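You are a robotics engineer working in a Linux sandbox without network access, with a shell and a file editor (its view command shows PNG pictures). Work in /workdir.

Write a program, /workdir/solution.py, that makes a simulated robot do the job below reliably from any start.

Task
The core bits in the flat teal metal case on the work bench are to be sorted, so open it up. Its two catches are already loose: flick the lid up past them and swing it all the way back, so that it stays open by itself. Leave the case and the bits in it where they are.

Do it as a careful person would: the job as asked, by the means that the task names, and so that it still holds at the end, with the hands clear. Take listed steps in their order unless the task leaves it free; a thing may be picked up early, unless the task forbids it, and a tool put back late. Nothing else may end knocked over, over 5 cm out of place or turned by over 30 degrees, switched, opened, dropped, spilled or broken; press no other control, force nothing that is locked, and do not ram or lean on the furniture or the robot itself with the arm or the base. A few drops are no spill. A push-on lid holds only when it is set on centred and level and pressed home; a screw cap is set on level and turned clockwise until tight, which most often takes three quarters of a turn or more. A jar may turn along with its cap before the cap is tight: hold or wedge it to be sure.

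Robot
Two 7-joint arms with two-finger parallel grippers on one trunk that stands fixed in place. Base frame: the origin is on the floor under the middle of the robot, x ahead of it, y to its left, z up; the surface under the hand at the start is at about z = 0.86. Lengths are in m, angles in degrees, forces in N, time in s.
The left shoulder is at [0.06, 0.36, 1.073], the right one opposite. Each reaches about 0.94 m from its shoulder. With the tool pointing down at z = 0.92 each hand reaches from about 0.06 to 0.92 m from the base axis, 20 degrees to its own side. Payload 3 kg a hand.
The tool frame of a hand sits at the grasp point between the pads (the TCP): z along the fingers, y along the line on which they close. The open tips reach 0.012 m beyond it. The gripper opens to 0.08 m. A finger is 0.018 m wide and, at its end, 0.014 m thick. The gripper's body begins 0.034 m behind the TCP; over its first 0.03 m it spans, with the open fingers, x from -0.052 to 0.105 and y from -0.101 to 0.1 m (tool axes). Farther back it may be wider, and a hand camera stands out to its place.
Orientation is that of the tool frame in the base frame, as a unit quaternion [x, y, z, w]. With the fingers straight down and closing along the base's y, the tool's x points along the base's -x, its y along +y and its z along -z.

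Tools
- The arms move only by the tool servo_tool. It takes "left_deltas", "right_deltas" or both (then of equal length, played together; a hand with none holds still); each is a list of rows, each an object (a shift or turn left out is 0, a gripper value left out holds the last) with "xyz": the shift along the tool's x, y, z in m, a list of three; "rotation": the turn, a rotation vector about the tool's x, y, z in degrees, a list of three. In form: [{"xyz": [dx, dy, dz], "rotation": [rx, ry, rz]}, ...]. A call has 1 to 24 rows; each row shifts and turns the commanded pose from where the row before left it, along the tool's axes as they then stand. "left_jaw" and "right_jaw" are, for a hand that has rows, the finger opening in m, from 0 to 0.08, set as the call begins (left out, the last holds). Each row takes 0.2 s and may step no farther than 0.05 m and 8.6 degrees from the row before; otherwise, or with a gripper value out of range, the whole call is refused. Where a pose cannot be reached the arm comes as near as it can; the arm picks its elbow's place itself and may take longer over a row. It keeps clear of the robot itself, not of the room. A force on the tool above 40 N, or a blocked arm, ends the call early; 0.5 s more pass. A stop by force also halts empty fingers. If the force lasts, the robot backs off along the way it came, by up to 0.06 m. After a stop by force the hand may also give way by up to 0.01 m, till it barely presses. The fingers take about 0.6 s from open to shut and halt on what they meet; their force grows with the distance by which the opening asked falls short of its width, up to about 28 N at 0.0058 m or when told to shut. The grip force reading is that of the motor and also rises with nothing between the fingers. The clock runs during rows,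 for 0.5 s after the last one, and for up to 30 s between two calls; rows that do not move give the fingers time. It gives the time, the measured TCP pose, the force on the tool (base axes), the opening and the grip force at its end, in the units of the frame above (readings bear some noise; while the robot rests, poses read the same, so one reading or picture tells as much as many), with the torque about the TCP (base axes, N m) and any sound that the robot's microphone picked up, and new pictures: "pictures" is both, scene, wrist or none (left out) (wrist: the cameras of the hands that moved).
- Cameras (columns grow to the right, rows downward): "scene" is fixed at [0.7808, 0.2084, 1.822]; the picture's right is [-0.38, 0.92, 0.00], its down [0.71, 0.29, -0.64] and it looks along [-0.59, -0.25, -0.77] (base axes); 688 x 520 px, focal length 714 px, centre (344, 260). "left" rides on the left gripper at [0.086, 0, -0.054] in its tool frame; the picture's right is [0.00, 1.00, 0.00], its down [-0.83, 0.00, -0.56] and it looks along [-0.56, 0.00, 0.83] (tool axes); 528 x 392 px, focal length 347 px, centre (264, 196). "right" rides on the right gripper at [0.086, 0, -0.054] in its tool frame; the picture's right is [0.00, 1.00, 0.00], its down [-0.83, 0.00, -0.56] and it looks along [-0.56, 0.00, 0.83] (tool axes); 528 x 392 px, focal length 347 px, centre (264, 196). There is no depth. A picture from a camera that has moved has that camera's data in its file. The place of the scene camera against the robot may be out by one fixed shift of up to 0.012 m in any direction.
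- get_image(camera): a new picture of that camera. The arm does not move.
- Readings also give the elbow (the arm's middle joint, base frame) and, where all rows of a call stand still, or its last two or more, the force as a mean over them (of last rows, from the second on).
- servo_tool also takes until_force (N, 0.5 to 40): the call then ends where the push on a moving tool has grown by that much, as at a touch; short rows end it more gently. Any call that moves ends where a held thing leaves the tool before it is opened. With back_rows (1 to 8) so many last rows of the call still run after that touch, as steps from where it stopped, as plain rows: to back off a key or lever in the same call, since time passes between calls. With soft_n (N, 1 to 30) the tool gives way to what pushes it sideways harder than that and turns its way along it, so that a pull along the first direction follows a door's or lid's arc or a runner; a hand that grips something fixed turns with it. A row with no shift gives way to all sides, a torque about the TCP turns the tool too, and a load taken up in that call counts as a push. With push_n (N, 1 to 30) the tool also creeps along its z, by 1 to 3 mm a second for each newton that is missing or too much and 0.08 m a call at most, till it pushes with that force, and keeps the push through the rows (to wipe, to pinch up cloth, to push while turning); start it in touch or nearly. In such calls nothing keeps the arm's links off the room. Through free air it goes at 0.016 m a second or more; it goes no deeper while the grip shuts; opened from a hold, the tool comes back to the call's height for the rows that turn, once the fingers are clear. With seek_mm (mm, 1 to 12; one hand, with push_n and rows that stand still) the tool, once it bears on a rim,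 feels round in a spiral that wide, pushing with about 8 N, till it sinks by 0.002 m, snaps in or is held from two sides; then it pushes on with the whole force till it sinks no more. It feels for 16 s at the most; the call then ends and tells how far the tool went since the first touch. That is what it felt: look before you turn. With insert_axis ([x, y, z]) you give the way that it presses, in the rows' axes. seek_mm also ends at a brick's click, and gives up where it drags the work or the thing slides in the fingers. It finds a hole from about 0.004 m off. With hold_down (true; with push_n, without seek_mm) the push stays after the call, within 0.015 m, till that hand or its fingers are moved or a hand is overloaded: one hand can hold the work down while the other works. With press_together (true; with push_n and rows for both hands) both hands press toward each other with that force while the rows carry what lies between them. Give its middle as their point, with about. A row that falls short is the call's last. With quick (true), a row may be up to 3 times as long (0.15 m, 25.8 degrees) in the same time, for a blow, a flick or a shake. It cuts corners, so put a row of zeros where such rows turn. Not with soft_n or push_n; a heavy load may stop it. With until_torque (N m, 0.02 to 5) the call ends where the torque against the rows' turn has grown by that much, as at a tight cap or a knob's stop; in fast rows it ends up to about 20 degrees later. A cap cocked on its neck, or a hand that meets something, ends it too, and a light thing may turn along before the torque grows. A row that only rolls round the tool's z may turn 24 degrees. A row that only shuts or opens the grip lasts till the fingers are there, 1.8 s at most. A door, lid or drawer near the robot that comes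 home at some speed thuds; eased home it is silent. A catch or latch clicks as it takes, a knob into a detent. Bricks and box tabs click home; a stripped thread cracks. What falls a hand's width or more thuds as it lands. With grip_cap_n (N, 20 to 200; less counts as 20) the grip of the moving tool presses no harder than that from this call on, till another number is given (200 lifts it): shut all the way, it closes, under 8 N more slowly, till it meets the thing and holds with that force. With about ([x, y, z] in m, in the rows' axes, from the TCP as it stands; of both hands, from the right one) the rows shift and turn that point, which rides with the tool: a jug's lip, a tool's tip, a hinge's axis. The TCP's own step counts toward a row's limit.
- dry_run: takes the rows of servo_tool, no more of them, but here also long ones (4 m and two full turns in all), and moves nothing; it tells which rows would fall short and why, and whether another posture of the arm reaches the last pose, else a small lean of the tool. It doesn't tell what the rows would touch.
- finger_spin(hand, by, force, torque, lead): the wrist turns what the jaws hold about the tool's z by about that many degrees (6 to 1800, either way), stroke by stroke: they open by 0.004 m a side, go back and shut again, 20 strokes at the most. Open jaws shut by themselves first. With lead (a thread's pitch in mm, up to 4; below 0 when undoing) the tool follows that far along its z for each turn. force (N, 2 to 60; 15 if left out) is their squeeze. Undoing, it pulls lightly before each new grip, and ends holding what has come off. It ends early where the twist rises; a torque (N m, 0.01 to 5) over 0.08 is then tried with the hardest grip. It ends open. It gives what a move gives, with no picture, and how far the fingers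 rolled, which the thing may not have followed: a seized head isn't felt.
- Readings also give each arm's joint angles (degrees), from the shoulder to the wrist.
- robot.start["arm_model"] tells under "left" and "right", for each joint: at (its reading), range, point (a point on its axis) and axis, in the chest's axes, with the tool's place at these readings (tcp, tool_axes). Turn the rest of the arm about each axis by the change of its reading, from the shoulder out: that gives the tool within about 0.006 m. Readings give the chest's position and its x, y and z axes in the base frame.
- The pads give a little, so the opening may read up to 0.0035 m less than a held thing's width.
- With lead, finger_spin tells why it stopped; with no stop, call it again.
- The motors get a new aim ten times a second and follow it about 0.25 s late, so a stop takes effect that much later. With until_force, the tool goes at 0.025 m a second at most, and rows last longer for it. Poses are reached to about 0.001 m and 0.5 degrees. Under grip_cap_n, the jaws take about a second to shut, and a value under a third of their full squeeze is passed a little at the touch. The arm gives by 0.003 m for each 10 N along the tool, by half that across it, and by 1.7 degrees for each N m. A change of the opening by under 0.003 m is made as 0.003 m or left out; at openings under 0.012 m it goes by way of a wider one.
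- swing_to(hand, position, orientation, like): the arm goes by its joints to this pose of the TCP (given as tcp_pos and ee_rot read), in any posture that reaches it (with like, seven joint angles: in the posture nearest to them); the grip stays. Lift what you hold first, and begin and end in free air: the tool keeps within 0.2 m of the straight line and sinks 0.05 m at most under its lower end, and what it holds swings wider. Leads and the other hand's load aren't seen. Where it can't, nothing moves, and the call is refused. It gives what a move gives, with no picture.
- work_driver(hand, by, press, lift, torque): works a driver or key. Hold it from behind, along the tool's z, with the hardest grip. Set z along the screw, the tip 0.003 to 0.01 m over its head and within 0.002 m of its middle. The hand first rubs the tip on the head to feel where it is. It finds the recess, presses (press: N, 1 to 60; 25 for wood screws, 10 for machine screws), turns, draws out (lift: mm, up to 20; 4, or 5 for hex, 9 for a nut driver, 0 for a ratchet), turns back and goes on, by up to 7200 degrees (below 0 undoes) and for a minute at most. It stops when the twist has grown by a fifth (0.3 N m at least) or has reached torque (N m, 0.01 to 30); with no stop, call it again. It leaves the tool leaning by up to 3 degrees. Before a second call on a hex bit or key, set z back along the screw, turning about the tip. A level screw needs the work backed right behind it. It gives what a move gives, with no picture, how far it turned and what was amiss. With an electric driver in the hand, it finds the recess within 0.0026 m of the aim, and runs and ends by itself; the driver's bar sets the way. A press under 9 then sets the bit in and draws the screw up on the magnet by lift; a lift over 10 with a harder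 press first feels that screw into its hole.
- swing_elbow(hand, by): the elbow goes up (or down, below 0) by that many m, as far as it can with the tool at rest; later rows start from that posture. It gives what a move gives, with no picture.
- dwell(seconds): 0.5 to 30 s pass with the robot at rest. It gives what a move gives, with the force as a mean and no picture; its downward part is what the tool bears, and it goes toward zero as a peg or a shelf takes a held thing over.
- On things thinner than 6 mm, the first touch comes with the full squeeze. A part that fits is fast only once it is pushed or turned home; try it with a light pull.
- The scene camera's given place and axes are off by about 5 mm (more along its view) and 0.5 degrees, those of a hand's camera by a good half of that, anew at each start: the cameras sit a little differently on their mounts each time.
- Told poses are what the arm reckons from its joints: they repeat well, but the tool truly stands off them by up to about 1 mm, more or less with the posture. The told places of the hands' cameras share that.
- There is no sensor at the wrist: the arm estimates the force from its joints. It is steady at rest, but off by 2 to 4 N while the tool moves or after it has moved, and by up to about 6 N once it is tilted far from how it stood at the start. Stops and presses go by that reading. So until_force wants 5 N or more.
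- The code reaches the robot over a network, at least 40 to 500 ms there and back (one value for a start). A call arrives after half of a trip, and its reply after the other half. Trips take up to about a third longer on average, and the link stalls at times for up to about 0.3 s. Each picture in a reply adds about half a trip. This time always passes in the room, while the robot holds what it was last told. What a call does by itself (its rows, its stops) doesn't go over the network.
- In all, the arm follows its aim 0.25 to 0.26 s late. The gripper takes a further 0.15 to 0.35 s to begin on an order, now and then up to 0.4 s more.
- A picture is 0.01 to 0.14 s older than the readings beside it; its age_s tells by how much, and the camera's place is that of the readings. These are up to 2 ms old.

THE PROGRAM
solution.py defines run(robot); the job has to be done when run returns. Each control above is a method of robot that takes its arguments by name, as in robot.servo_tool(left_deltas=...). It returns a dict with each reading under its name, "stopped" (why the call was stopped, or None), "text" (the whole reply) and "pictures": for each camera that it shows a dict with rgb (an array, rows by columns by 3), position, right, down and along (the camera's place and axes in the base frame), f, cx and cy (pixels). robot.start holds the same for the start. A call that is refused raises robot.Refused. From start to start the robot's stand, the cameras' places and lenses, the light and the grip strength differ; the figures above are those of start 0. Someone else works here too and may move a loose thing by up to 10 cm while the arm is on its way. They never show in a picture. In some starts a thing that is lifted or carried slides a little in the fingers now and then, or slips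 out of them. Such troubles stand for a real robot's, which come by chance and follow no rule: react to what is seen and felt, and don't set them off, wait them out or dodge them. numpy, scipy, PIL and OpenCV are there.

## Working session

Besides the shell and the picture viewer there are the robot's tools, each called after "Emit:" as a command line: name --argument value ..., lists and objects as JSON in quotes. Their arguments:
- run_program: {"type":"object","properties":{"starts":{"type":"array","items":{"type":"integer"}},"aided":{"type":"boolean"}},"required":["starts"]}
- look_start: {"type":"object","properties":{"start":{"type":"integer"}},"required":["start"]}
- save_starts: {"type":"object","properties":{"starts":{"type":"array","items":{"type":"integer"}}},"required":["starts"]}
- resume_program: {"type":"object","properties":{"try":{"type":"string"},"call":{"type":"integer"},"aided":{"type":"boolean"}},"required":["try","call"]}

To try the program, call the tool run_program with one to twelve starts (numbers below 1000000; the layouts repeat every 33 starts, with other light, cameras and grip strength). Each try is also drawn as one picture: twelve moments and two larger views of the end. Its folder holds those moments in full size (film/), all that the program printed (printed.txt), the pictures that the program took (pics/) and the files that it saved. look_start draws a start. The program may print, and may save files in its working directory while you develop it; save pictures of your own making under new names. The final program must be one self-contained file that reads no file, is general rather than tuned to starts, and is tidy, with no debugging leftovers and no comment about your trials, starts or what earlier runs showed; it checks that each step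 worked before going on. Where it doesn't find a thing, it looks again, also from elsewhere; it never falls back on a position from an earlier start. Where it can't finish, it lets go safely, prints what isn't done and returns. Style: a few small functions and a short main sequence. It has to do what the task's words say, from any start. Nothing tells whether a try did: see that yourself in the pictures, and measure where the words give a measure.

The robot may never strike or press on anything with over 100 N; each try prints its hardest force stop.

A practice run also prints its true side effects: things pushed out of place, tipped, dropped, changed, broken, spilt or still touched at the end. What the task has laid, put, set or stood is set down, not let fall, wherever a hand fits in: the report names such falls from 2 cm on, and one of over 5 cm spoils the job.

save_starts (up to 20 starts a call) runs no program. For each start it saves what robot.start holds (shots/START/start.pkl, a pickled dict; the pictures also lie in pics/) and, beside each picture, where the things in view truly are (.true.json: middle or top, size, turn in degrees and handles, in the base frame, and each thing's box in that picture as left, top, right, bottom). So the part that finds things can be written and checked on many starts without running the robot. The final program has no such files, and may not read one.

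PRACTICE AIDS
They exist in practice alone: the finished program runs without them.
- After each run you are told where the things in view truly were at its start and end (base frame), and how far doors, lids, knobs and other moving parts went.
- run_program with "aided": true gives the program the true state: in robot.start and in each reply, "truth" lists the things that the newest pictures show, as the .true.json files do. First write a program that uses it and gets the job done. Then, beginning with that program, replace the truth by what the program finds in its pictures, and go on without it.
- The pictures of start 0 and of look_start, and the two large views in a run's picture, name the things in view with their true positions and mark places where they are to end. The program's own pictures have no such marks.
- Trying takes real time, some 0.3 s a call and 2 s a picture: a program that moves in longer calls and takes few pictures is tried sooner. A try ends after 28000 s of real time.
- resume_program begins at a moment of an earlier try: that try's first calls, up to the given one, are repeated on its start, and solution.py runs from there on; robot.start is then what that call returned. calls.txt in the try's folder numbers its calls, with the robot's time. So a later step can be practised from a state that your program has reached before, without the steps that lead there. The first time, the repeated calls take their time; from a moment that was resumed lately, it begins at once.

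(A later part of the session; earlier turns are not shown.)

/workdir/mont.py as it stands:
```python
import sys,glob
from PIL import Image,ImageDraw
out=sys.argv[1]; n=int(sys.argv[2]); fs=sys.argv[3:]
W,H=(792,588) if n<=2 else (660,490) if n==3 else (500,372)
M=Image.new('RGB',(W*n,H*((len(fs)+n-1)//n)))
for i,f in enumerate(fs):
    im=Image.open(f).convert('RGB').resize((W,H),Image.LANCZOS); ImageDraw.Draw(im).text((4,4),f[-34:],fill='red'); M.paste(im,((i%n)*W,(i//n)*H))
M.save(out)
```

Emit:
run_program --starts '[0,1,2]'

```text
start 0: the program ran to its end; ended at 67 s after 25 calls; force stops 0; side effects: none; picture: runs/009_start0/film.png
truly, at the start (base frame, m): drill bit case lid middle [0.38, 0.0, 0.942], turned to 6.2 degrees (shut 0.0, open 105.0); battery release catch middle [0.57, 0.53, 0.996], turned to -0.0 degrees (shut 0.0, open 12.0); drill direction switch middle [0.846, 0.408, 1.02], turned to 0.0 degrees (shut 0.0, open 50.0); battery pack middle [0.57, 0.57, 0.994], turned -90.0 degrees; sponge middle [0.51, -0.21, 0.876]; damp meter button middle [0.542, 0.29, 0.891], slid to -0.0 (shut 0.0, open 0.003); drill driver middle [0.785, 0.37, 0.956], turned -90.0 degrees; laser measure button middle [0.542, 0.39, 0.891], slid to -0.0 (shut 0.0, open 0.003); tape measure middle [0.53, -0.33, 0.893], turned -160.0 degrees; damp meter middle [0.546, 0.29, 0.874], turned -90.0 degrees; stud finder button middle [0.542, 0.19, 0.891], slid to -0.0 (shut 0.0, open 0.003); board screw 1 middle [0.77, 0.2, 0.932], slid to 0.0 (shut 0.0, open 0.02); battery gauge button middle [0.708, 0.39, 0.896], slid to -0.0 (shut 0.0, open 0.003); laser measure middle [0.55, 0.39, 0.874], turned -90.0 degrees; battery release catch middle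 [0.764, 0.33, 0.907], turned to -0.0 degrees (shut 0.0, open 12.0); battery pack middle [0.764, 0.37, 0.905], turned -90.0 degrees
truly, at the end (base frame, m): drill bit case lid middle [0.525, 0.0, 1.029], turned to 104.8 degrees (shut 0.0, open 105.0); battery release catch middle [0.57, 0.53, 0.996], turned to -0.0 degrees (shut 0.0, open 12.0); battery pack middle [0.57, 0.57, 0.994], turned -90.0 degrees; tape measure middle [0.53, -0.33, 0.893], turned -160.0 degrees
truly, parts that move: drill bit case lid turns from 0 (shut) to 105 (open) degrees: 6.2 at the start, 6.2 to 104.8 on the way, 104.8 at the end; battery release catch turns from 0 (shut) to 12 (open) degrees: -0 at the start, -0 to -0 on the way, -0 at the end; drill direction switch turns from 0 (shut) to 50 (open) degrees: 0 at the start, 0 to 0 on the way, 0 at the end; damp meter button slides from 0 (shut) to 3 (open) mm: -0 at the start, -0 to -0 on the way, -0 at the end; laser measure button slides from 0 (shut) to 3 (open) mm: -0 at the start, -0 to -0 on the way, -0 at the end; stud finder button slides from 0 (shut) to 3 (open) mm: -0 at the start, -0 to -0 on the way, -0 at the end; board screw 1 slides from 0 (shut) to 20 (open) mm: 0 at the start, 0 to 0 on the way, 0 at the end; battery gauge button slides from 0 (shut) to 3 (open) mm: -0 at the start, -0 to -0 on the way, -0 at the end
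Done: the lid stays open by itself at 105.0 degrees.

start 1: the program ran to its end; ended at 62 s after 26 calls; force stops 0; side effects: none; picture: runs/009_start1/film.png
truly, at the start (base frame, m): drill bit case lid middle [0.48, 0.0, 0.942], turned to 6.2 degrees (shut 0.0, open 105.0)
truly, at the end (base frame, m): drill bit case lid middle [0.625, 0.0, 1.029], turned to 105.0 degrees (shut 0.0, open 105.0); battery release catch middle [0.67, 0.53, 0.996], turned to -0.0 degrees (shut 0.0, open 12.0); battery pack middle [0.67, 0.57, 0.994], turned -90.0 degrees; tape measure middle [0.63, -0.33, 0.893], turned -160.0 degrees
truly, parts that move: drill bit case lid turns from 0 (shut) to 105 (open) degrees: 6.2 at the start, 6.2 to 105 on the way, 105 at the end; laser measure button slides from 0 (shut) to 3 (open) mm: -0 at the start, -0 to -0 on the way, -0 at the end; damp meter button slides from 0 (shut) to 3 (open) mm: -0 at the start, -0 to -0 on the way, -0 at the end; battery release catch turns from 0 (shut) to 12 (open) degrees: -0 at the start, -0 to -0 on the way, -0 at the end; drill bit case handle turns from -60 (shut) to 25 (open) degrees: 22.4 at the start, 22.4 to 22.7 on the way, 22.7 at the end; drill bit case right catch turns from 0 (shut) to 80 (open) degrees: 25 at the start, 25 to 25.1 on the way, 25.1 at the end; drill bit case left catch turns from 0 (shut) to 80 (open) degrees: 25 at the start, 25 to 25.1 on the way, 25.1 at the end; stud finder button slides from 0 (shut) to 3 (open) mm: -0 at the start, -0 to -0 on the way, -0 at the end
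Done: the lid stays open by itself at 105.1 degrees.

start 2: the program ran to its end; ended at 58 s after 25 calls; force stops 0; side effects: none; picture: runs/009_start2/film.png
truly, at the start (base frame, m): drill bit case lid middle [0.43, 0.0, 0.942], turned to 6.2 degrees (shut 0.0, open 105.0); damp meter button middle [0.592, 0.29, 0.891], slid to -0.0 (shut 0.0, open 0.003); stud finder button middle [0.592, 0.19, 0.891], slid to -0.0 (shut 0.0, open 0.003); battery release catch middle [0.62, 0.53, 0.996], turned to -0.0 degrees (shut 0.0, open 12.0); damp meter middle [0.596, 0.29, 0.874], turned -90.0 degrees; laser measure button middle [0.592, 0.39, 0.891], slid to -0.0 (shut 0.0, open 0.003); stud finder middle [0.6, 0.19, 0.874], turned -90.0 degrees
truly, at the end (base frame, m): drill bit case lid middle [0.575, 0.0, 1.029], turned to 104.9 degrees (shut 0.0, open 105.0); battery release catch middle [0.62, 0.53, 0.996], turned to -0.0 degrees (shut 0.0, open 12.0); battery pack middle [0.62, 0.57, 0.994], turned -90.0 degrees; tape measure middle [0.58, -0.33, 0.893], turned -160.0 degrees; laser measure button middle [0.592, 0.39, 0.891], slid to -0.0 (shut 0.0, open 0.003); damp meter button middle [0.592, 0.29, 0.891], slid to -0.0 (shut 0.0, open 0.003)
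truly, parts that move: drill bit case lid turns from 0 (shut) to 105 (open) degrees: 6.2 at the start, 6.2 to 104.9 on the way, 104.9 at the end; damp meter button slides from 0 (shut) to 3 (open) mm: -0 at the start, -0 to -0 on the way, -0 at the end; stud finder button slides from 0 (shut) to 3 (open) mm: -0 at the start, -0 to -0 on the way, -0 at the end; battery release catch turns from 0 (shut) to 12 (open) degrees: -0 at the start, -0 to -0 on the way, -0 at the end; laser measure button slides from 0 (shut) to 3 (open) mm: -0 at the start, -0 to -0 on the way, -0 at the end; drill bit case handle turns from -60 (shut) to 25 (open) degrees: 22.4 at the start, 22.4 to 22.7 on the way, 22.7 at the end; drill bit case left catch turns from 0 (shut) to 80 (open) degrees: 25 at the start, 25 to 25.1 on the way, 25.1 at the end; drill bit case right catch turns from 0 (shut) to 80 (open) degrees: 25 at the start, 25 to 25.1 on the way, 25.1 at the end
Done: the lid stays open by itself at 105.2 degrees.
```

View /workdir/runs/009_start0/film.png

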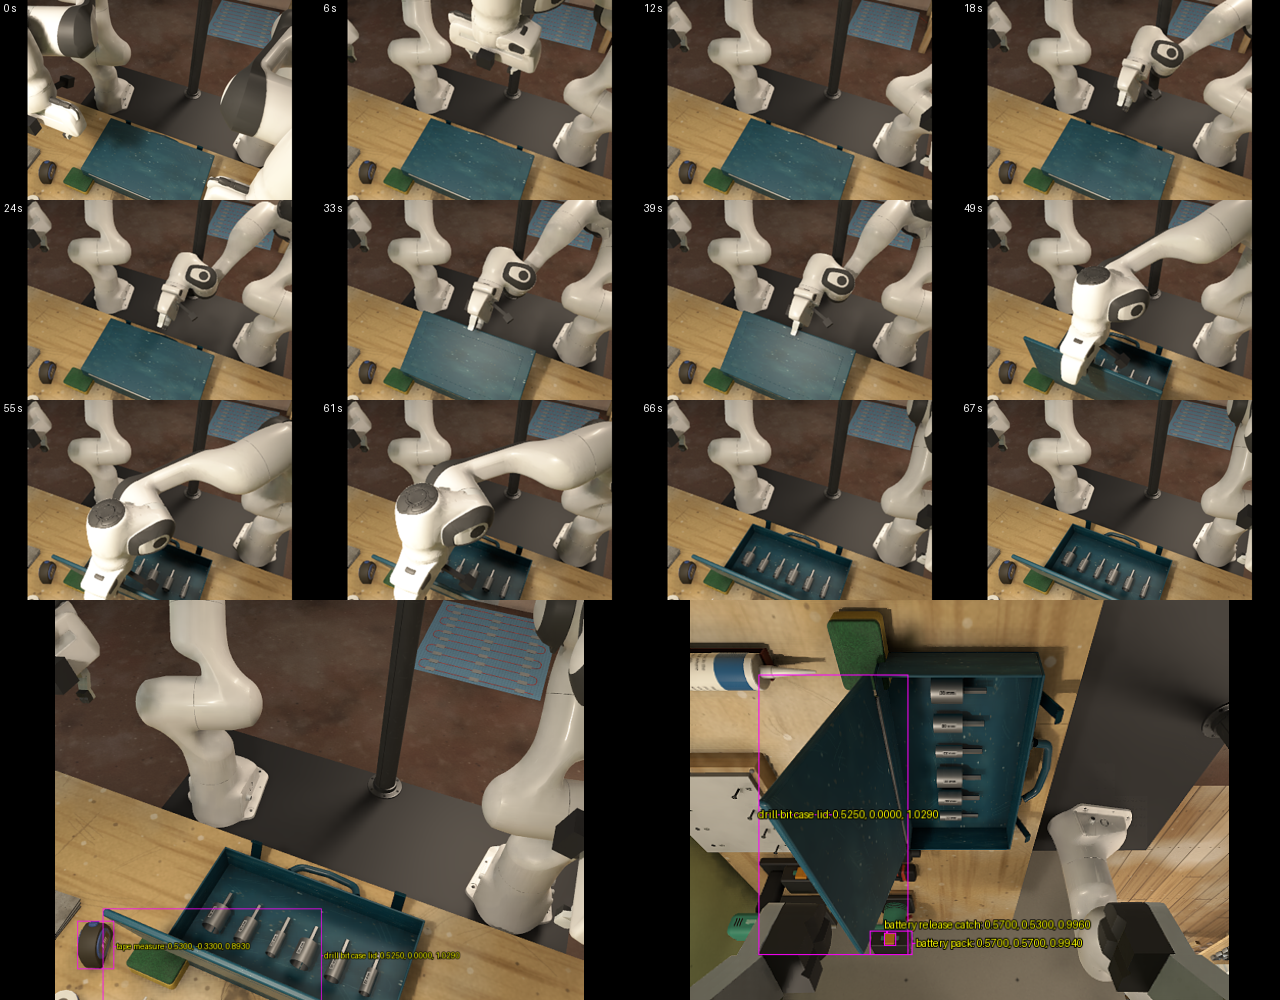

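```bash
cd /workdir && cat runs/009_start0/calls.txt; ls runs/009_start0 runs/009_start0/pics runs/009_start0/film
```

```text
1 3.5 s servo_tool
2 6.5 s servo_tool
3 6.9 s get_image
4 10.8 s servo_tool
5 12.2 s servo_tool
6 12.6 s get_image
7 13.0 s get_image
8 17.5 s servo_tool
9 17.8 s get_image
10 24.0 s servo_tool
11 24.3 s get_image
12 28.0 s servo_tool
13 32.8 s servo_tool
14 33.1 s get_image
15 36.1 s servo_tool
16 38.7 s servo_tool
17 48.8 s servo_tool
18 49.1 s get_image
19 55.3 s servo_tool
20 58.7 s servo_tool
21 61.2 s servo_tool
22 64.4 s servo_tool
23 65.6 s servo_tool
24 65.9 s get_image
25 66.4 s get_image
runs/009_start0:
calls.txt
film
film.png
pics
printed.txt
solution.py

runs/009_start0/film:
00_0s.png
01_6s.png
02_12s.png
03_18s.png
04_24s.png
05_33s.png
06_39s.png
07_49s.png
08_55s.png
09_61s.png
10_66s.png
11_67s.png

runs/009_start0/pics:
000_left.json
000_left.png
000_right.json
000_right.png
000_scene.json
000_scene.png
004_left.json
004_left.png
008_left.json
008_left.png
009_right.json
009_right.png
012_left.json
012_left.png
015_right.json
015_right.png
019_right.json
019_right.png
025_right.json
025_right.png
033_left.json
033_left.png
034_right.json
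034_right.png
```

Emit:
run_program --starts '[13,14,15,16,17,18,19,20,21,22,23,24]'

```text
start 13: the program ran to its end; ended at 64 s after 25 calls; force stops 0; side effects: none; picture: runs/010_start13/film.png
truly, at the start (base frame, m): drill bit case lid middle [0.48, 0.0, 0.942], turned to 6.2 degrees (shut 0.0, open 105.0); stud finder button middle [0.642, 0.19, 0.891], slid to -0.0 (shut 0.0, open 0.003); damp meter button middle [0.642, 0.29, 0.891], slid to -0.0 (shut 0.0, open 0.003); drill bit case left catch middle [0.351, 0.147, 0.907], turned to 25.0 degrees (shut 0.0, open 80.0); stud finder middle [0.65, 0.19, 0.874], turned -90.0 degrees; damp meter middle [0.646, 0.29, 0.874], turned -90.0 degrees; laser measure button middle [0.642, 0.39, 0.891], slid to -0.0 (shut 0.0, open 0.003); sponge middle [0.61, -0.21, 0.876]
truly, at the end (base frame, m): drill bit case lid middle [0.625, -0.001, 1.029], turned to 104.7 degrees (shut 0.0, open 105.0); battery release catch middle [0.67, 0.53, 0.996], turned to -0.0 degrees (shut 0.0, open 12.0); battery pack middle [0.67, 0.57, 0.994], turned -90.0 degrees; tape measure middle [0.63, -0.33, 0.893], turned -160.0 degrees; damp meter button middle [0.642, 0.29, 0.891], slid to -0.0 (shut 0.0, open 0.003)
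truly, parts that move: drill bit case lid turns from 0 (shut) to 105 (open) degrees: 6.2 at the start, 6.2 to 104.7 on the way, 104.7 at the end; stud finder button slides from 0 (shut) to 3 (open) mm: -0 at the start, -0 to -0 on the way, -0 at the end; damp meter button slides from 0 (shut) to 3 (open) mm: -0 at the start, -0 to -0 on the way, -0 at the end; drill bit case left catch turns from 0 (shut) to 80 (open) degrees: 25 at the start, 25 to 25.1 on the way, 25.1 at the end; laser measure button slides from 0 (shut) to 3 (open) mm: -0 at the start, -0 to -0 on the way, -0 at the end; battery release catch turns from 0 (shut) to 12 (open) degrees: -0 at the start, -0 to -0 on the way, -0 at the end; drill bit case handle turns from -60 (shut) to 25 (open) degrees: 22.4 at the start, 22.4 to 22.7 on the way, 22.7 at the end; drill bit case right catch turns from 0 (shut) to 80 (open) degrees: 25 at the start, 25 to 25.1 on the way, 25.1 at the end
Done: the lid stays open by itself at 105.0 degrees.

start 14: the program ran to its end; ended at 58 s after 25 calls; force stops 0; side effects: none; picture: runs/010_start14/film.png
truly, at the start (base frame, m): drill bit case lid middle [0.43, 0.0, 0.942], turned to 6.2 degrees (shut 0.0, open 105.0); drill bit case right catch middle [0.301, -0.148, 0.907], turned to 25.0 degrees (shut 0.0, open 80.0); stud finder button middle [0.592, 0.19, 0.891], slid to -0.0 (shut 0.0, open 0.003); damp meter button middle [0.592, 0.29, 0.891], slid to -0.0 (shut 0.0, open 0.003); sponge middle [0.56, -0.21, 0.876]
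truly, at the end (base frame, m): drill bit case lid middle [0.575, 0.0, 1.029], turned to 104.6 degrees (shut 0.0, open 105.0); battery release catch middle [0.62, 0.53, 0.996], turned to -0.0 degrees (shut 0.0, open 12.0); battery pack middle [0.62, 0.57, 0.994], turned -90.0 degrees; tape measure middle [0.58, -0.33, 0.893], turned -160.0 degrees
truly, parts that move: drill bit case lid turns from 0 (shut) to 105 (open) degrees: 6.2 at the start, 6.2 to 104.6 on the way, 104.6 at the end; drill bit case right catch turns from 0 (shut) to 80 (open) degrees: 25 at the start, 25 to 25.1 on the way, 25.1 at the end; stud finder button slides from 0 (shut) to 3 (open) mm: -0 at the start, -0 to -0 on the way, -0 at the end; damp meter button slides from 0 (shut) to 3 (open) mm: -0 at the start, -0 to -0 on the way, -0 at the end; laser measure button slides from 0 (shut) to 3 (open) mm: -0 at the start, -0 to -0 on the way, -0 at the end; battery release catch turns from 0 (shut) to 12 (open) degrees: -0 at the start, -0 to -0 on the way, -0 at the end; drill bit case handle turns from -60 (shut) to 25 (open) degrees: 22.4 at the start, 22.4 to 22.7 on the way, 22.7 at the end; drill bit case left catch turns from 0 (shut) to 80 (open) degrees: 25 at the start, 25 to 25.1 on the way, 25.1 at the end
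Done: the lid stays open by itself at 104.7 degrees.

start 15: the program ran to its end; ended at 59 s after 25 calls; force stops 0; side effects: none; picture: runs/010_start15/film.png
truly, at the start (base frame, m): drill bit case lid middle [0.38, 0.0, 0.942], turned to 6.2 degrees (shut 0.0, open 105.0); tape measure middle [0.53, -0.33, 0.893], turned -160.0 degrees; sponge middle [0.51, -0.21, 0.876]; thread tape middle [0.64, -0.32, 0.868], turned 180.0 degrees
truly, at the end (base frame, m): drill bit case lid middle [0.525, 0.0, 1.029], turned to 105.0 degrees (shut 0.0, open 105.0); battery release catch middle [0.57, 0.53, 0.996], turned to -0.0 degrees (shut 0.0, open 12.0); battery pack middle [0.57, 0.57, 0.994], turned -90.0 degrees; tape measure middle [0.53, -0.33, 0.893], turned -160.0 degrees
truly, parts that move: drill bit case lid turns from 0 (shut) to 105 (open) degrees: 6.2 at the start, 6.2 to 105 on the way, 105 at the end; laser measure button slides from 0 (shut) to 3 (open) mm: -0 at the start, -0 to -0 on the way, -0 at the end; damp meter button slides from 0 (shut) to 3 (open) mm: -0 at the start, -0 to -0 on the way, -0 at the end; battery release catch turns from 0 (shut) to 12 (open) degrees: -0 at the start, -0 to -0 on the way, -0 at the end; drill bit case handle turns from -60 (shut) to 25 (open) degrees: 22.4 at the start, 22.4 to 22.7 on the way, 22.7 at the end; drill bit case left catch turns from 0 (shut) to 80 (open) degrees: 25 at the start, 25 to 25.1 on the way, 25.1 at the end; drill bit case right catch turns from 0 (shut) to 80 (open) degrees: 25 at the start, 25 to 25.1 on the way, 25.1 at the end; stud finder button slides from 0 (shut) to 3 (open) mm: -0 at the start, -0 to -0 on the way, -0 at the end
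Done: the lid stays open by itself at 105.3 degrees.

start 16: the program ran to its end; ended at 61 s after 25 calls; force stops 0; side effects: none; picture: runs/010_start16/film.png
truly, at the start (base frame, m): drill bit case lid middle [0.48, 0.0, 0.942], turned to 6.2 degrees (shut 0.0, open 105.0); battery release catch middle [0.67, 0.53, 0.996], turned to -0.0 degrees (shut 0.0, open 12.0); damp meter button middle [0.642, 0.29, 0.891], slid to -0.0 (shut 0.0, open 0.003); laser measure button middle [0.642, 0.39, 0.891], slid to -0.0 (shut 0.0, open 0.003); stud finder button middle [0.642, 0.19, 0.891], slid to -0.0 (shut 0.0, open 0.003); battery pack middle [0.67, 0.57, 0.994], turned -90.0 degrees; damp meter middle [0.646, 0.29, 0.874], turned -90.0 degrees; laser measure middle [0.65, 0.39, 0.874], turned -90.0 degrees; stud finder middle [0.65, 0.19, 0.874], turned -90.0 degrees; drill bit case right catch middle [0.351, -0.148, 0.907], turned to 25.0 degrees (shut 0.0, open 80.0)
truly, at the end (base frame, m): drill bit case lid middle [0.625, 0.0, 1.029], turned to 104.6 degrees (shut 0.0, open 105.0); battery release catch middle [0.67, 0.53, 0.996], turned to -0.0 degrees (shut 0.0, open 12.0); battery pack middle [0.67, 0.57, 0.994], turned -90.0 degrees; tape measure middle [0.63, -0.33, 0.893], turned -160.0 degrees
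truly, parts that move: drill bit case lid turns from 0 (shut) to 105 (open) degrees: 6.2 at the start, 6.2 to 104.6 on the way, 104.6 at the end; battery release catch turns from 0 (shut) to 12 (open) degrees: -0 at the start, -0 to -0 on the way, -0 at the end; damp meter button slides from 0 (shut) to 3 (open) mm: -0 at the start, -0 to -0 on the way, -0 at the end; laser measure button slides from 0 (shut) to 3 (open) mm: -0 at the start, -0 to -0 on the way, -0 at the end; stud finder button slides from 0 (shut) to 3 (open) mm: -0 at the start, -0 to -0 on the way, -0 at the end; drill bit case right catch turns from 0 (shut) to 80 (open) degrees: 25 at the start, 25 to 25.1 on the way, 25.1 at the end; drill bit case handle turns from -60 (shut) to 25 (open) degrees: 22.4 at the start, 22.4 to 22.7 on the way, 22.7 at the end; drill bit case left catch turns from 0 (shut) to 80 (open) degrees: 25 at the start, 25 to 25.1 on the way, 25.1 at the end
Done: the lid stays open by itself at 105.0 degrees.

start 17: the program ran to its end; ended at 62 s after 25 calls; force stops 0; side effects: none; picture: runs/010_start17/film.png
truly, at the start (base frame, m): drill bit case lid middle [0.43, 0.0, 0.942], turned to 6.2 degrees (shut 0.0, open 105.0); tape measure middle [0.58, -0.33, 0.893], turned -160.0 degrees; sponge middle [0.56, -0.21, 0.876]
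truly, at the end (base frame, m): drill bit case lid middle [0.575, 0.0, 1.029], turned to 104.8 degrees (shut 0.0, open 105.0); battery release catch middle [0.62, 0.53, 0.996], turned to -0.0 degrees (shut 0.0, open 12.0); battery pack middle [0.62, 0.57, 0.994], turned -90.0 degrees; tape measure middle [0.58, -0.33, 0.893], turned -160.0 degrees
truly, parts that move: drill bit case lid turns from 0 (shut) to 105 (open) degrees: 6.2 at the start, 6.2 to 104.8 on the way, 104.8 at the end; battery release catch turns from 0 (shut) to 12 (open) degrees: -0 at the start, -0 to -0 on the way, -0 at the end; damp meter button slides from 0 (shut) to 3 (open) mm: -0 at the start, -0 to -0 on the way, -0 at the end; laser measure button slides from 0 (shut) to 3 (open) mm: -0 at the start, -0 to -0 on the way, -0 at the end; drill bit case handle turns from -60 (shut) to 25 (open) degrees: 22.4 at the start, 22.4 to 22.6 on the way, 22.6 at the end; drill bit case left catch turns from 0 (shut) to 80 (open) degrees: 25 at the start, 25 to 25.1 on the way, 25.1 at the end; drill bit case right catch turns from 0 (shut) to 80 (open) degrees: 25 at the start, 25 to 25.1 on the way, 25.1 at the end; stud finder button slides from 0 (shut) to 3 (open) mm: -0 at the start, -0 to -0 on the way, -0 at the end
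Done: the lid stays open by itself at 105.2 degrees.

start 18: the program ran to its end; ended at 60 s after 25 calls; force stops 0; side effects: none; picture: runs/010_start18/film.png
truly, at the start (base frame, m): drill bit case lid middle [0.38, 0.0, 0.942], turned to 6.2 degrees (shut 0.0, open 105.0)
truly, at the end (base frame, m): drill bit case lid middle [0.525, 0.0, 1.029], turned to 104.8 degrees (shut 0.0, open 105.0); battery release catch middle [0.57, 0.53, 0.996], turned to -0.0 degrees (shut 0.0, open 12.0); battery pack middle [0.57, 0.57, 0.994], turned -90.0 degrees; tape measure middle [0.53, -0.33, 0.893], turned -160.0 degrees; damp meter button middle [0.542, 0.29, 0.891], slid to -0.0 (shut 0.0, open 0.003)
truly, parts that move: drill bit case lid turns from 0 (shut) to 105 (open) degrees: 6.2 at the start, 6.2 to 104.8 on the way, 104.8 at the end; battery release catch turns from 0 (shut) to 12 (open) degrees: -0 at the start, -0 to -0 on the way, -0 at the end; laser measure button slides from 0 (shut) to 3 (open) mm: -0 at the start, -0 to -0 on the way, -0 at the end; damp meter button slides from 0 (shut) to 3 (open) mm: -0 at the start, -0 to -0 on the way, -0 at the end; drill bit case handle turns from -60 (shut) to 25 (open) degrees: 22.4 at the start, 22.4 to 22.6 on the way, 22.6 at the end; drill bit case left catch turns from 0 (shut) to 80 (open) degrees: 25 at the start, 25 to 25.1 on the way, 25.1 at the end; drill bit case right catch turns from 0 (shut) to 80 (open) degrees: 25 at the start, 25 to 25.1 on the way, 25.1 at the end; stud finder button slides from 0 (shut) to 3 (open) mm: -0 at the start, -0 to -0 on the way, -0 at the end
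Done: the lid stays open by itself at 104.8 degrees.

start 19: the program ran to its end; ended at 63 s after 25 calls; force stops 0; side effects: none; picture: runs/010_start19/film.png
truly, at the start (base frame, m): drill bit case lid middle [0.48, 0.0, 0.942], turned to 6.2 degrees (shut 0.0, open 105.0); damp meter button middle [0.642, 0.29, 0.891], slid to -0.0 (shut 0.0, open 0.003); stud finder button middle [0.642, 0.19, 0.891], slid to -0.0 (shut 0.0, open 0.003)
truly, at the end (base frame, m): drill bit case lid middle [0.626, 0.0, 1.029], turned to 104.7 degrees (shut 0.0, open 105.0); battery release catch middle [0.67, 0.53, 0.996], turned to -0.0 degrees (shut 0.0, open 12.0); battery pack middle [0.67, 0.57, 0.994], turned -90.0 degrees; tape measure middle [0.63, -0.33, 0.893], turned -160.0 degrees; laser measure button middle [0.642, 0.39, 0.891], slid to -0.0 (shut 0.0, open 0.003); damp meter button middle [0.642, 0.29, 0.891], slid to -0.0 (shut 0.0, open 0.003)
truly, parts that move: drill bit case lid turns from 0 (shut) to 105 (open) degrees: 6.2 at the start, 6.2 to 104.7 on the way, 104.7 at the end; damp meter button slides from 0 (shut) to 3 (open) mm: -0 at the start, -0 to -0 on the way, -0 at the end; stud finder button slides from 0 (shut) to 3 (open) mm: -0 at the start, -0 to -0 on the way, -0 at the end; laser measure button slides from 0 (shut) to 3 (open) mm: -0 at the start, -0 to -0 on the way, -0 at the end; battery release catch turns from 0 (shut) to 12 (open) degrees: -0 at the start, -0 to -0 on the way, -0 at the end; drill bit case handle turns from -60 (shut) to 25 (open) degrees: 22.4 at the start, 22.4 to 22.6 on the way, 22.6 at the end; drill bit case left catch turns from 0 (shut) to 80 (open) degrees: 25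 at the start, 25 to 25.1 on the way, 25.1 at the end; drill bit case right catch turns from 0 (shut) to 80 (open) degrees: 25 at the start, 25 to 25.1 on the way, 25.1 at the end
Done: the lid stays open by itself at 105.2 degrees.

start 20: the program ran to its end; ended at 62 s after 25 calls; force stops 0; side effects: none; picture: runs/010_start20/film.png
truly, at the start (base frame, m): drill bit case lid middle [0.43, 0.0, 0.942], turned to 6.2 degrees (shut 0.0, open 105.0); stud finder button middle [0.592, 0.19, 0.891], slid to -0.0 (shut 0.0, open 0.003); damp meter button middle [0.592, 0.29, 0.891], slid to -0.0 (shut 0.0, open 0.003); tape measure middle [0.58, -0.33, 0.893], turned -160.0 degrees; stud finder middle [0.6, 0.19, 0.874], turned -90.0 degrees; damp meter middle [0.596, 0.29, 0.874], turned -90.0 degrees; sponge middle [0.56, -0.21, 0.876]; laser measure button middle [0.592, 0.39, 0.891], slid to -0.0 (shut 0.0, open 0.003); battery release catch middle [0.62, 0.53, 0.996], turned to -0.0 degrees (shut 0.0, open 12.0); board screw 1 middle [0.82, 0.2, 0.932], slid to 0.0 (shut 0.0, open 0.02); carpenter's pencil middle [0.63, 0.09, 0.863], turned 180.0 degrees
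truly, at the end (base frame, m): drill bit case lid middle [0.575, 0.0, 1.029], turned to 105.0 degrees (shut 0.0, open 105.0); battery release catch middle [0.62, 0.53, 0.996], turned to -0.0 degrees (shut 0.0, open 12.0); battery pack middle [0.62, 0.57, 0.994], turned -90.0 degrees; tape measure middle [0.58, -0.33, 0.893], turned -160.0 degrees; laser measure button middle [0.592, 0.39, 0.891], slid to -0.0 (shut 0.0, open 0.003); damp meter button middle [0.592, 0.29, 0.891], slid to -0.0 (shut 0.0, open 0.003)
truly, parts that move: drill bit case lid turns from 0 (shut) to 105 (open) degrees: 6.2 at the start, 6.2 to 105 on the way, 105 at the end; stud finder button slides from 0 (shut) to 3 (open) mm: -0 at the start, -0 to -0 on the way, -0 at the end; damp meter button slides from 0 (shut) to 3 (open) mm: -0 at the start, -0 to -0 on the way, -0 at the end; laser measure button slides from 0 (shut) to 3 (open) mm: -0 at the start, -0 to -0 on the way, -0 at the end; battery release catch turns from 0 (shut) to 12 (open) degrees: -0 at the start, -0 to -0 on the way, -0 at the end; board screw 1 slides from 0 (shut) to 20 (open) mm: 0 at the start, 0 to 0 on the way, 0 at the end; drill bit case handle turns from -60 (shut) to 25 (open) degrees: 22.4 at the start, 22.4 to 22.6 on the way, 22.6 at the end; drill bit case left catch turns from 0 (shut) to 80 (open) degrees: 25 at the start, 25 to 25.1 on the way, 25.1 at the end
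Done: the lid stays open by itself at 105.1 degrees.

start 21: the program ran to its end; ended at 59 s after 25 calls; force stops 0; side effects: none; picture: runs/010_start21/film.png
truly, at the start (base frame, m): drill bit case lid middle [0.38, 0.0, 0.942], turned to 6.2 degrees (shut 0.0, open 105.0); sponge middle [0.51, -0.21, 0.876]; tape measure middle [0.53, -0.33, 0.893], turned -160.0 degrees
truly, at the end (base frame, m): drill bit case lid middle [0.525, 0.0, 1.029], turned to 104.6 degrees (shut 0.0, open 105.0); battery release catch middle [0.57, 0.53, 0.996], turned to -0.0 degrees (shut 0.0, open 12.0); battery pack middle [0.57, 0.57, 0.994], turned -90.0 degrees; tape measure middle [0.53, -0.33, 0.893], turned -160.0 degrees; damp meter button middle [0.542, 0.29, 0.891], slid to -0.0 (shut 0.0, open 0.003)
truly, parts that move: drill bit case lid turns from 0 (shut) to 105 (open) degrees: 6.2 at the start, 6.2 to 104.6 on the way, 104.6 at the end; damp meter button slides from 0 (shut) to 3 (open) mm: -0 at the start, -0 to -0 on the way, -0 at the end; laser measure button slides from 0 (shut) to 3 (open) mm: -0 at the start, -0 to -0 on the way, -0 at the end; battery release catch turns from 0 (shut) to 12 (open) degrees: -0 at the start, -0 to -0 on the way, -0 at the end; drill bit case handle turns from -60 (shut) to 25 (open) degrees: 22.4 at the start, 22.4 to 22.7 on the way, 22.7 at the end; drill bit case right catch turns from 0 (shut) to 80 (open) degrees: 25 at the start, 25 to 25.1 on the way, 25.1 at the end; drill bit case left catch turns from 0 (shut) to 80 (open) degrees: 25 at the start, 25 to 25.1 on the way, 25.1 at the end; stud finder button slides from 0 (shut) to 3 (open) mm: -0 at the start, -0 to -0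 on the way, -0 at the end
Done: the lid stays open by itself at 104.8 degrees.

start 22: the program ran to its end; ended at 60 s after 25 calls; force stops 0; side effects: none; picture: runs/010_start22/film.png
truly, at the start (base frame, m): drill bit case lid middle [0.48, 0.0, 0.942], turned to 6.2 degrees (shut 0.0, open 105.0); sponge middle [0.61, -0.21, 0.876]; tape measure middle [0.63, -0.33, 0.893], turned -160.0 degrees
truly, at the end (base frame, m): drill bit case lid middle [0.625, 0.0, 1.029], turned to 105.0 degrees (shut 0.0, open 105.0); battery release catch middle [0.67, 0.53, 0.996], turned to -0.0 degrees (shut 0.0, open 12.0); battery pack middle [0.67, 0.57, 0.994], turned -90.0 degrees; tape measure middle [0.63, -0.33, 0.893], turned -160.0 degrees
truly, parts that move: drill bit case lid turns from 0 (shut) to 105 (open) degrees: 6.2 at the start, 6.2 to 105 on the way, 105 at the end; laser measure button slides from 0 (shut) to 3 (open) mm: -0 at the start, -0 to -0 on the way, -0 at the end; damp meter button slides from 0 (shut) to 3 (open) mm: -0 at the start, -0 to -0 on the way, -0 at the end; battery release catch turns from 0 (shut) to 12 (open) degrees: -0 at the start, -0 to -0 on the way, -0 at the end; drill bit case handle turns from -60 (shut) to 25 (open) degrees: 22.4 at the start, 22.4 to 22.7 on the way, 22.7 at the end; drill bit case left catch turns from 0 (shut) to 80 (open) degrees: 25 at the start, 25 to 25.1 on the way, 25.1 at the end; drill bit case right catch turns from 0 (shut) to 80 (open) degrees: 25 at the start, 25 to 25.1 on the way, 25.1 at the end; stud finder button slides from 0 (shut) to 3 (open) mm: -0 at the start, -0 to -0 on the way, -0 at the end
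Done: the lid stays open by itself at 105.3 degrees.

start 23: the program ran to its end; ended at 68 s after 25 calls; force stops 0; side effects: none; picture: runs/010_start23/film.png
truly, at the start (base frame, m): drill bit case lid middle [0.43, 0.0, 0.942], turned to 6.2 degrees (shut 0.0, open 105.0); stud finder button middle [0.592, 0.19, 0.891], slid to -0.0 (shut 0.0, open 0.003); damp meter button middle [0.592, 0.29, 0.891], slid to -0.0 (shut 0.0, open 0.003); drill bit case right catch middle [0.301, -0.148, 0.907], turned to 25.0 degrees (shut 0.0, open 80.0); stud finder middle [0.6, 0.19, 0.874], turned -90.0 degrees; damp meter middle [0.596, 0.29, 0.874], turned -90.0 degrees; sponge middle [0.56, -0.21, 0.876]; drill bit case left catch middle [0.301, 0.148, 0.907], turned to 25.0 degrees (shut 0.0, open 80.0)
truly, at the end (base frame, m): drill bit case lid middle [0.575, 0.0, 1.029], turned to 104.6 degrees (shut 0.0, open 105.0); battery release catch middle [0.62, 0.53, 0.996], turned to -0.0 degrees (shut 0.0, open 12.0); battery pack middle [0.62, 0.57, 0.994], turned -90.0 degrees; tape measure middle [0.58, -0.33, 0.893], turned -160.0 degrees
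truly, parts that move: drill bit case lid turns from 0 (shut) to 105 (open) degrees: 6.2 at the start, 6.2 to 104.6 on the way, 104.6 at the end; stud finder button slides from 0 (shut) to 3 (open) mm: -0 at the start, -0 to -0 on the way, -0 at the end; damp meter button slides from 0 (shut) to 3 (open) mm: -0 at the start, -0 to -0 on the way, -0 at the end; drill bit case right catch turns from 0 (shut) to 80 (open) degrees: 25 at the start, 25 to 25.1 on the way, 25.1 at the end; drill bit case left catch turns from 0 (shut) to 80 (open) degrees: 25 at the start, 25 to 25.1 on the way, 25.1 at the end; laser measure button slides from 0 (shut) to 3 (open) mm: -0 at the start, -0 to -0 on the way, -0 at the end; battery release catch turns from 0 (shut) to 12 (open) degrees: -0 at the start, -0 to -0 on the way, -0 at the end; drill bit case handle turns from -60 (shut) to 25 (open) degrees: 22.4 at the start, 22.4 to 22.8 on the way, 22.8 at the end
Done: the lid stays open by itself at 104.8 degrees.

start 24: the program ran to its end; ended at 59 s after 25 calls; force stops 0; side effects: none; picture: runs/010_start24/film.png
truly, at the start (base frame, m): drill bit case lid middle [0.48, 0.0, 0.942], turned to 6.2 degrees (shut 0.0, open 105.0); drill bit case left catch middle [0.351, 0.147, 0.907], turned to 25.0 degrees (shut 0.0, open 80.0); stud finder button middle [0.642, 0.19, 0.891], slid to -0.0 (shut 0.0, open 0.003); damp meter button middle [0.642, 0.29, 0.891], slid to -0.0 (shut 0.0, open 0.003); damp meter middle [0.646, 0.29, 0.874], turned -90.0 degrees; stud finder middle [0.65, 0.19, 0.874], turned -90.0 degrees
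truly, at the end (base frame, m): drill bit case lid middle [0.625, 0.0, 1.029], turned to 104.7 degrees (shut 0.0, open 105.0); battery release catch middle [0.67, 0.53, 0.996], turned to -0.0 degrees (shut 0.0, open 12.0); battery pack middle [0.67, 0.57, 0.994], turned -90.0 degrees; tape measure middle [0.63, -0.33, 0.893], turned -160.0 degrees
truly, parts that move: drill bit case lid turns from 0 (shut) to 105 (open) degrees: 6.2 at the start, 6.2 to 104.7 on the way, 104.7 at the end; drill bit case left catch turns from 0 (shut) to 80 (open) degrees: 25 at the start, 25 to 25.1 on the way, 25.1 at the end; stud finder button slides from 0 (shut) to 3 (open) mm: -0 at the start, -0 to -0 on the way, -0 at the end; damp meter button slides from 0 (shut) to 3 (open) mm: -0 at the start, -0 to -0 on the way, -0 at the end; laser measure button slides from 0 (shut) to 3 (open) mm: -0 at the start, -0 to -0 on the way, -0 at the end; battery release catch turns from 0 (shut) to 12 (open) degrees: -0 at the start, -0 to -0 on the way, -0 at the end; drill bit case handle turns from -60 (shut) to 25 (open) degrees: 22.4 at the start, 22.4 to 22.7 on the way, 22.7 at the end; drill bit case right catch turns from 0 (shut) to 80 (open) degrees: 25 at the start, 25 to 25.1 on the way, 25.1 at the end
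Done: the lid stays open by itself at 104.8 degrees.
```

```bash
cd /workdir && ls runs/010_start19/pics/*.png && python3 mont.py m.png 3 $(ls runs/010_start19/pics/*.png | grep -v 000_)
```

```text
runs/010_start19/pics/000_left.png
runs/010_start19/pics/000_right.png
runs/010_start19/pics/000_scene.png
runs/010_start19/pics/004_left.png
runs/010_start19/pics/008_left.png
runs/010_start19/pics/009_right.png
runs/010_start19/pics/011_left.png
runs/010_start19/pics/015_right.png
runs/010_start19/pics/019_right.png
runs/010_start19/pics/025_right.png
runs/010_start19/pics/033_left.png
runs/010_start19/pics/034_right.png
```

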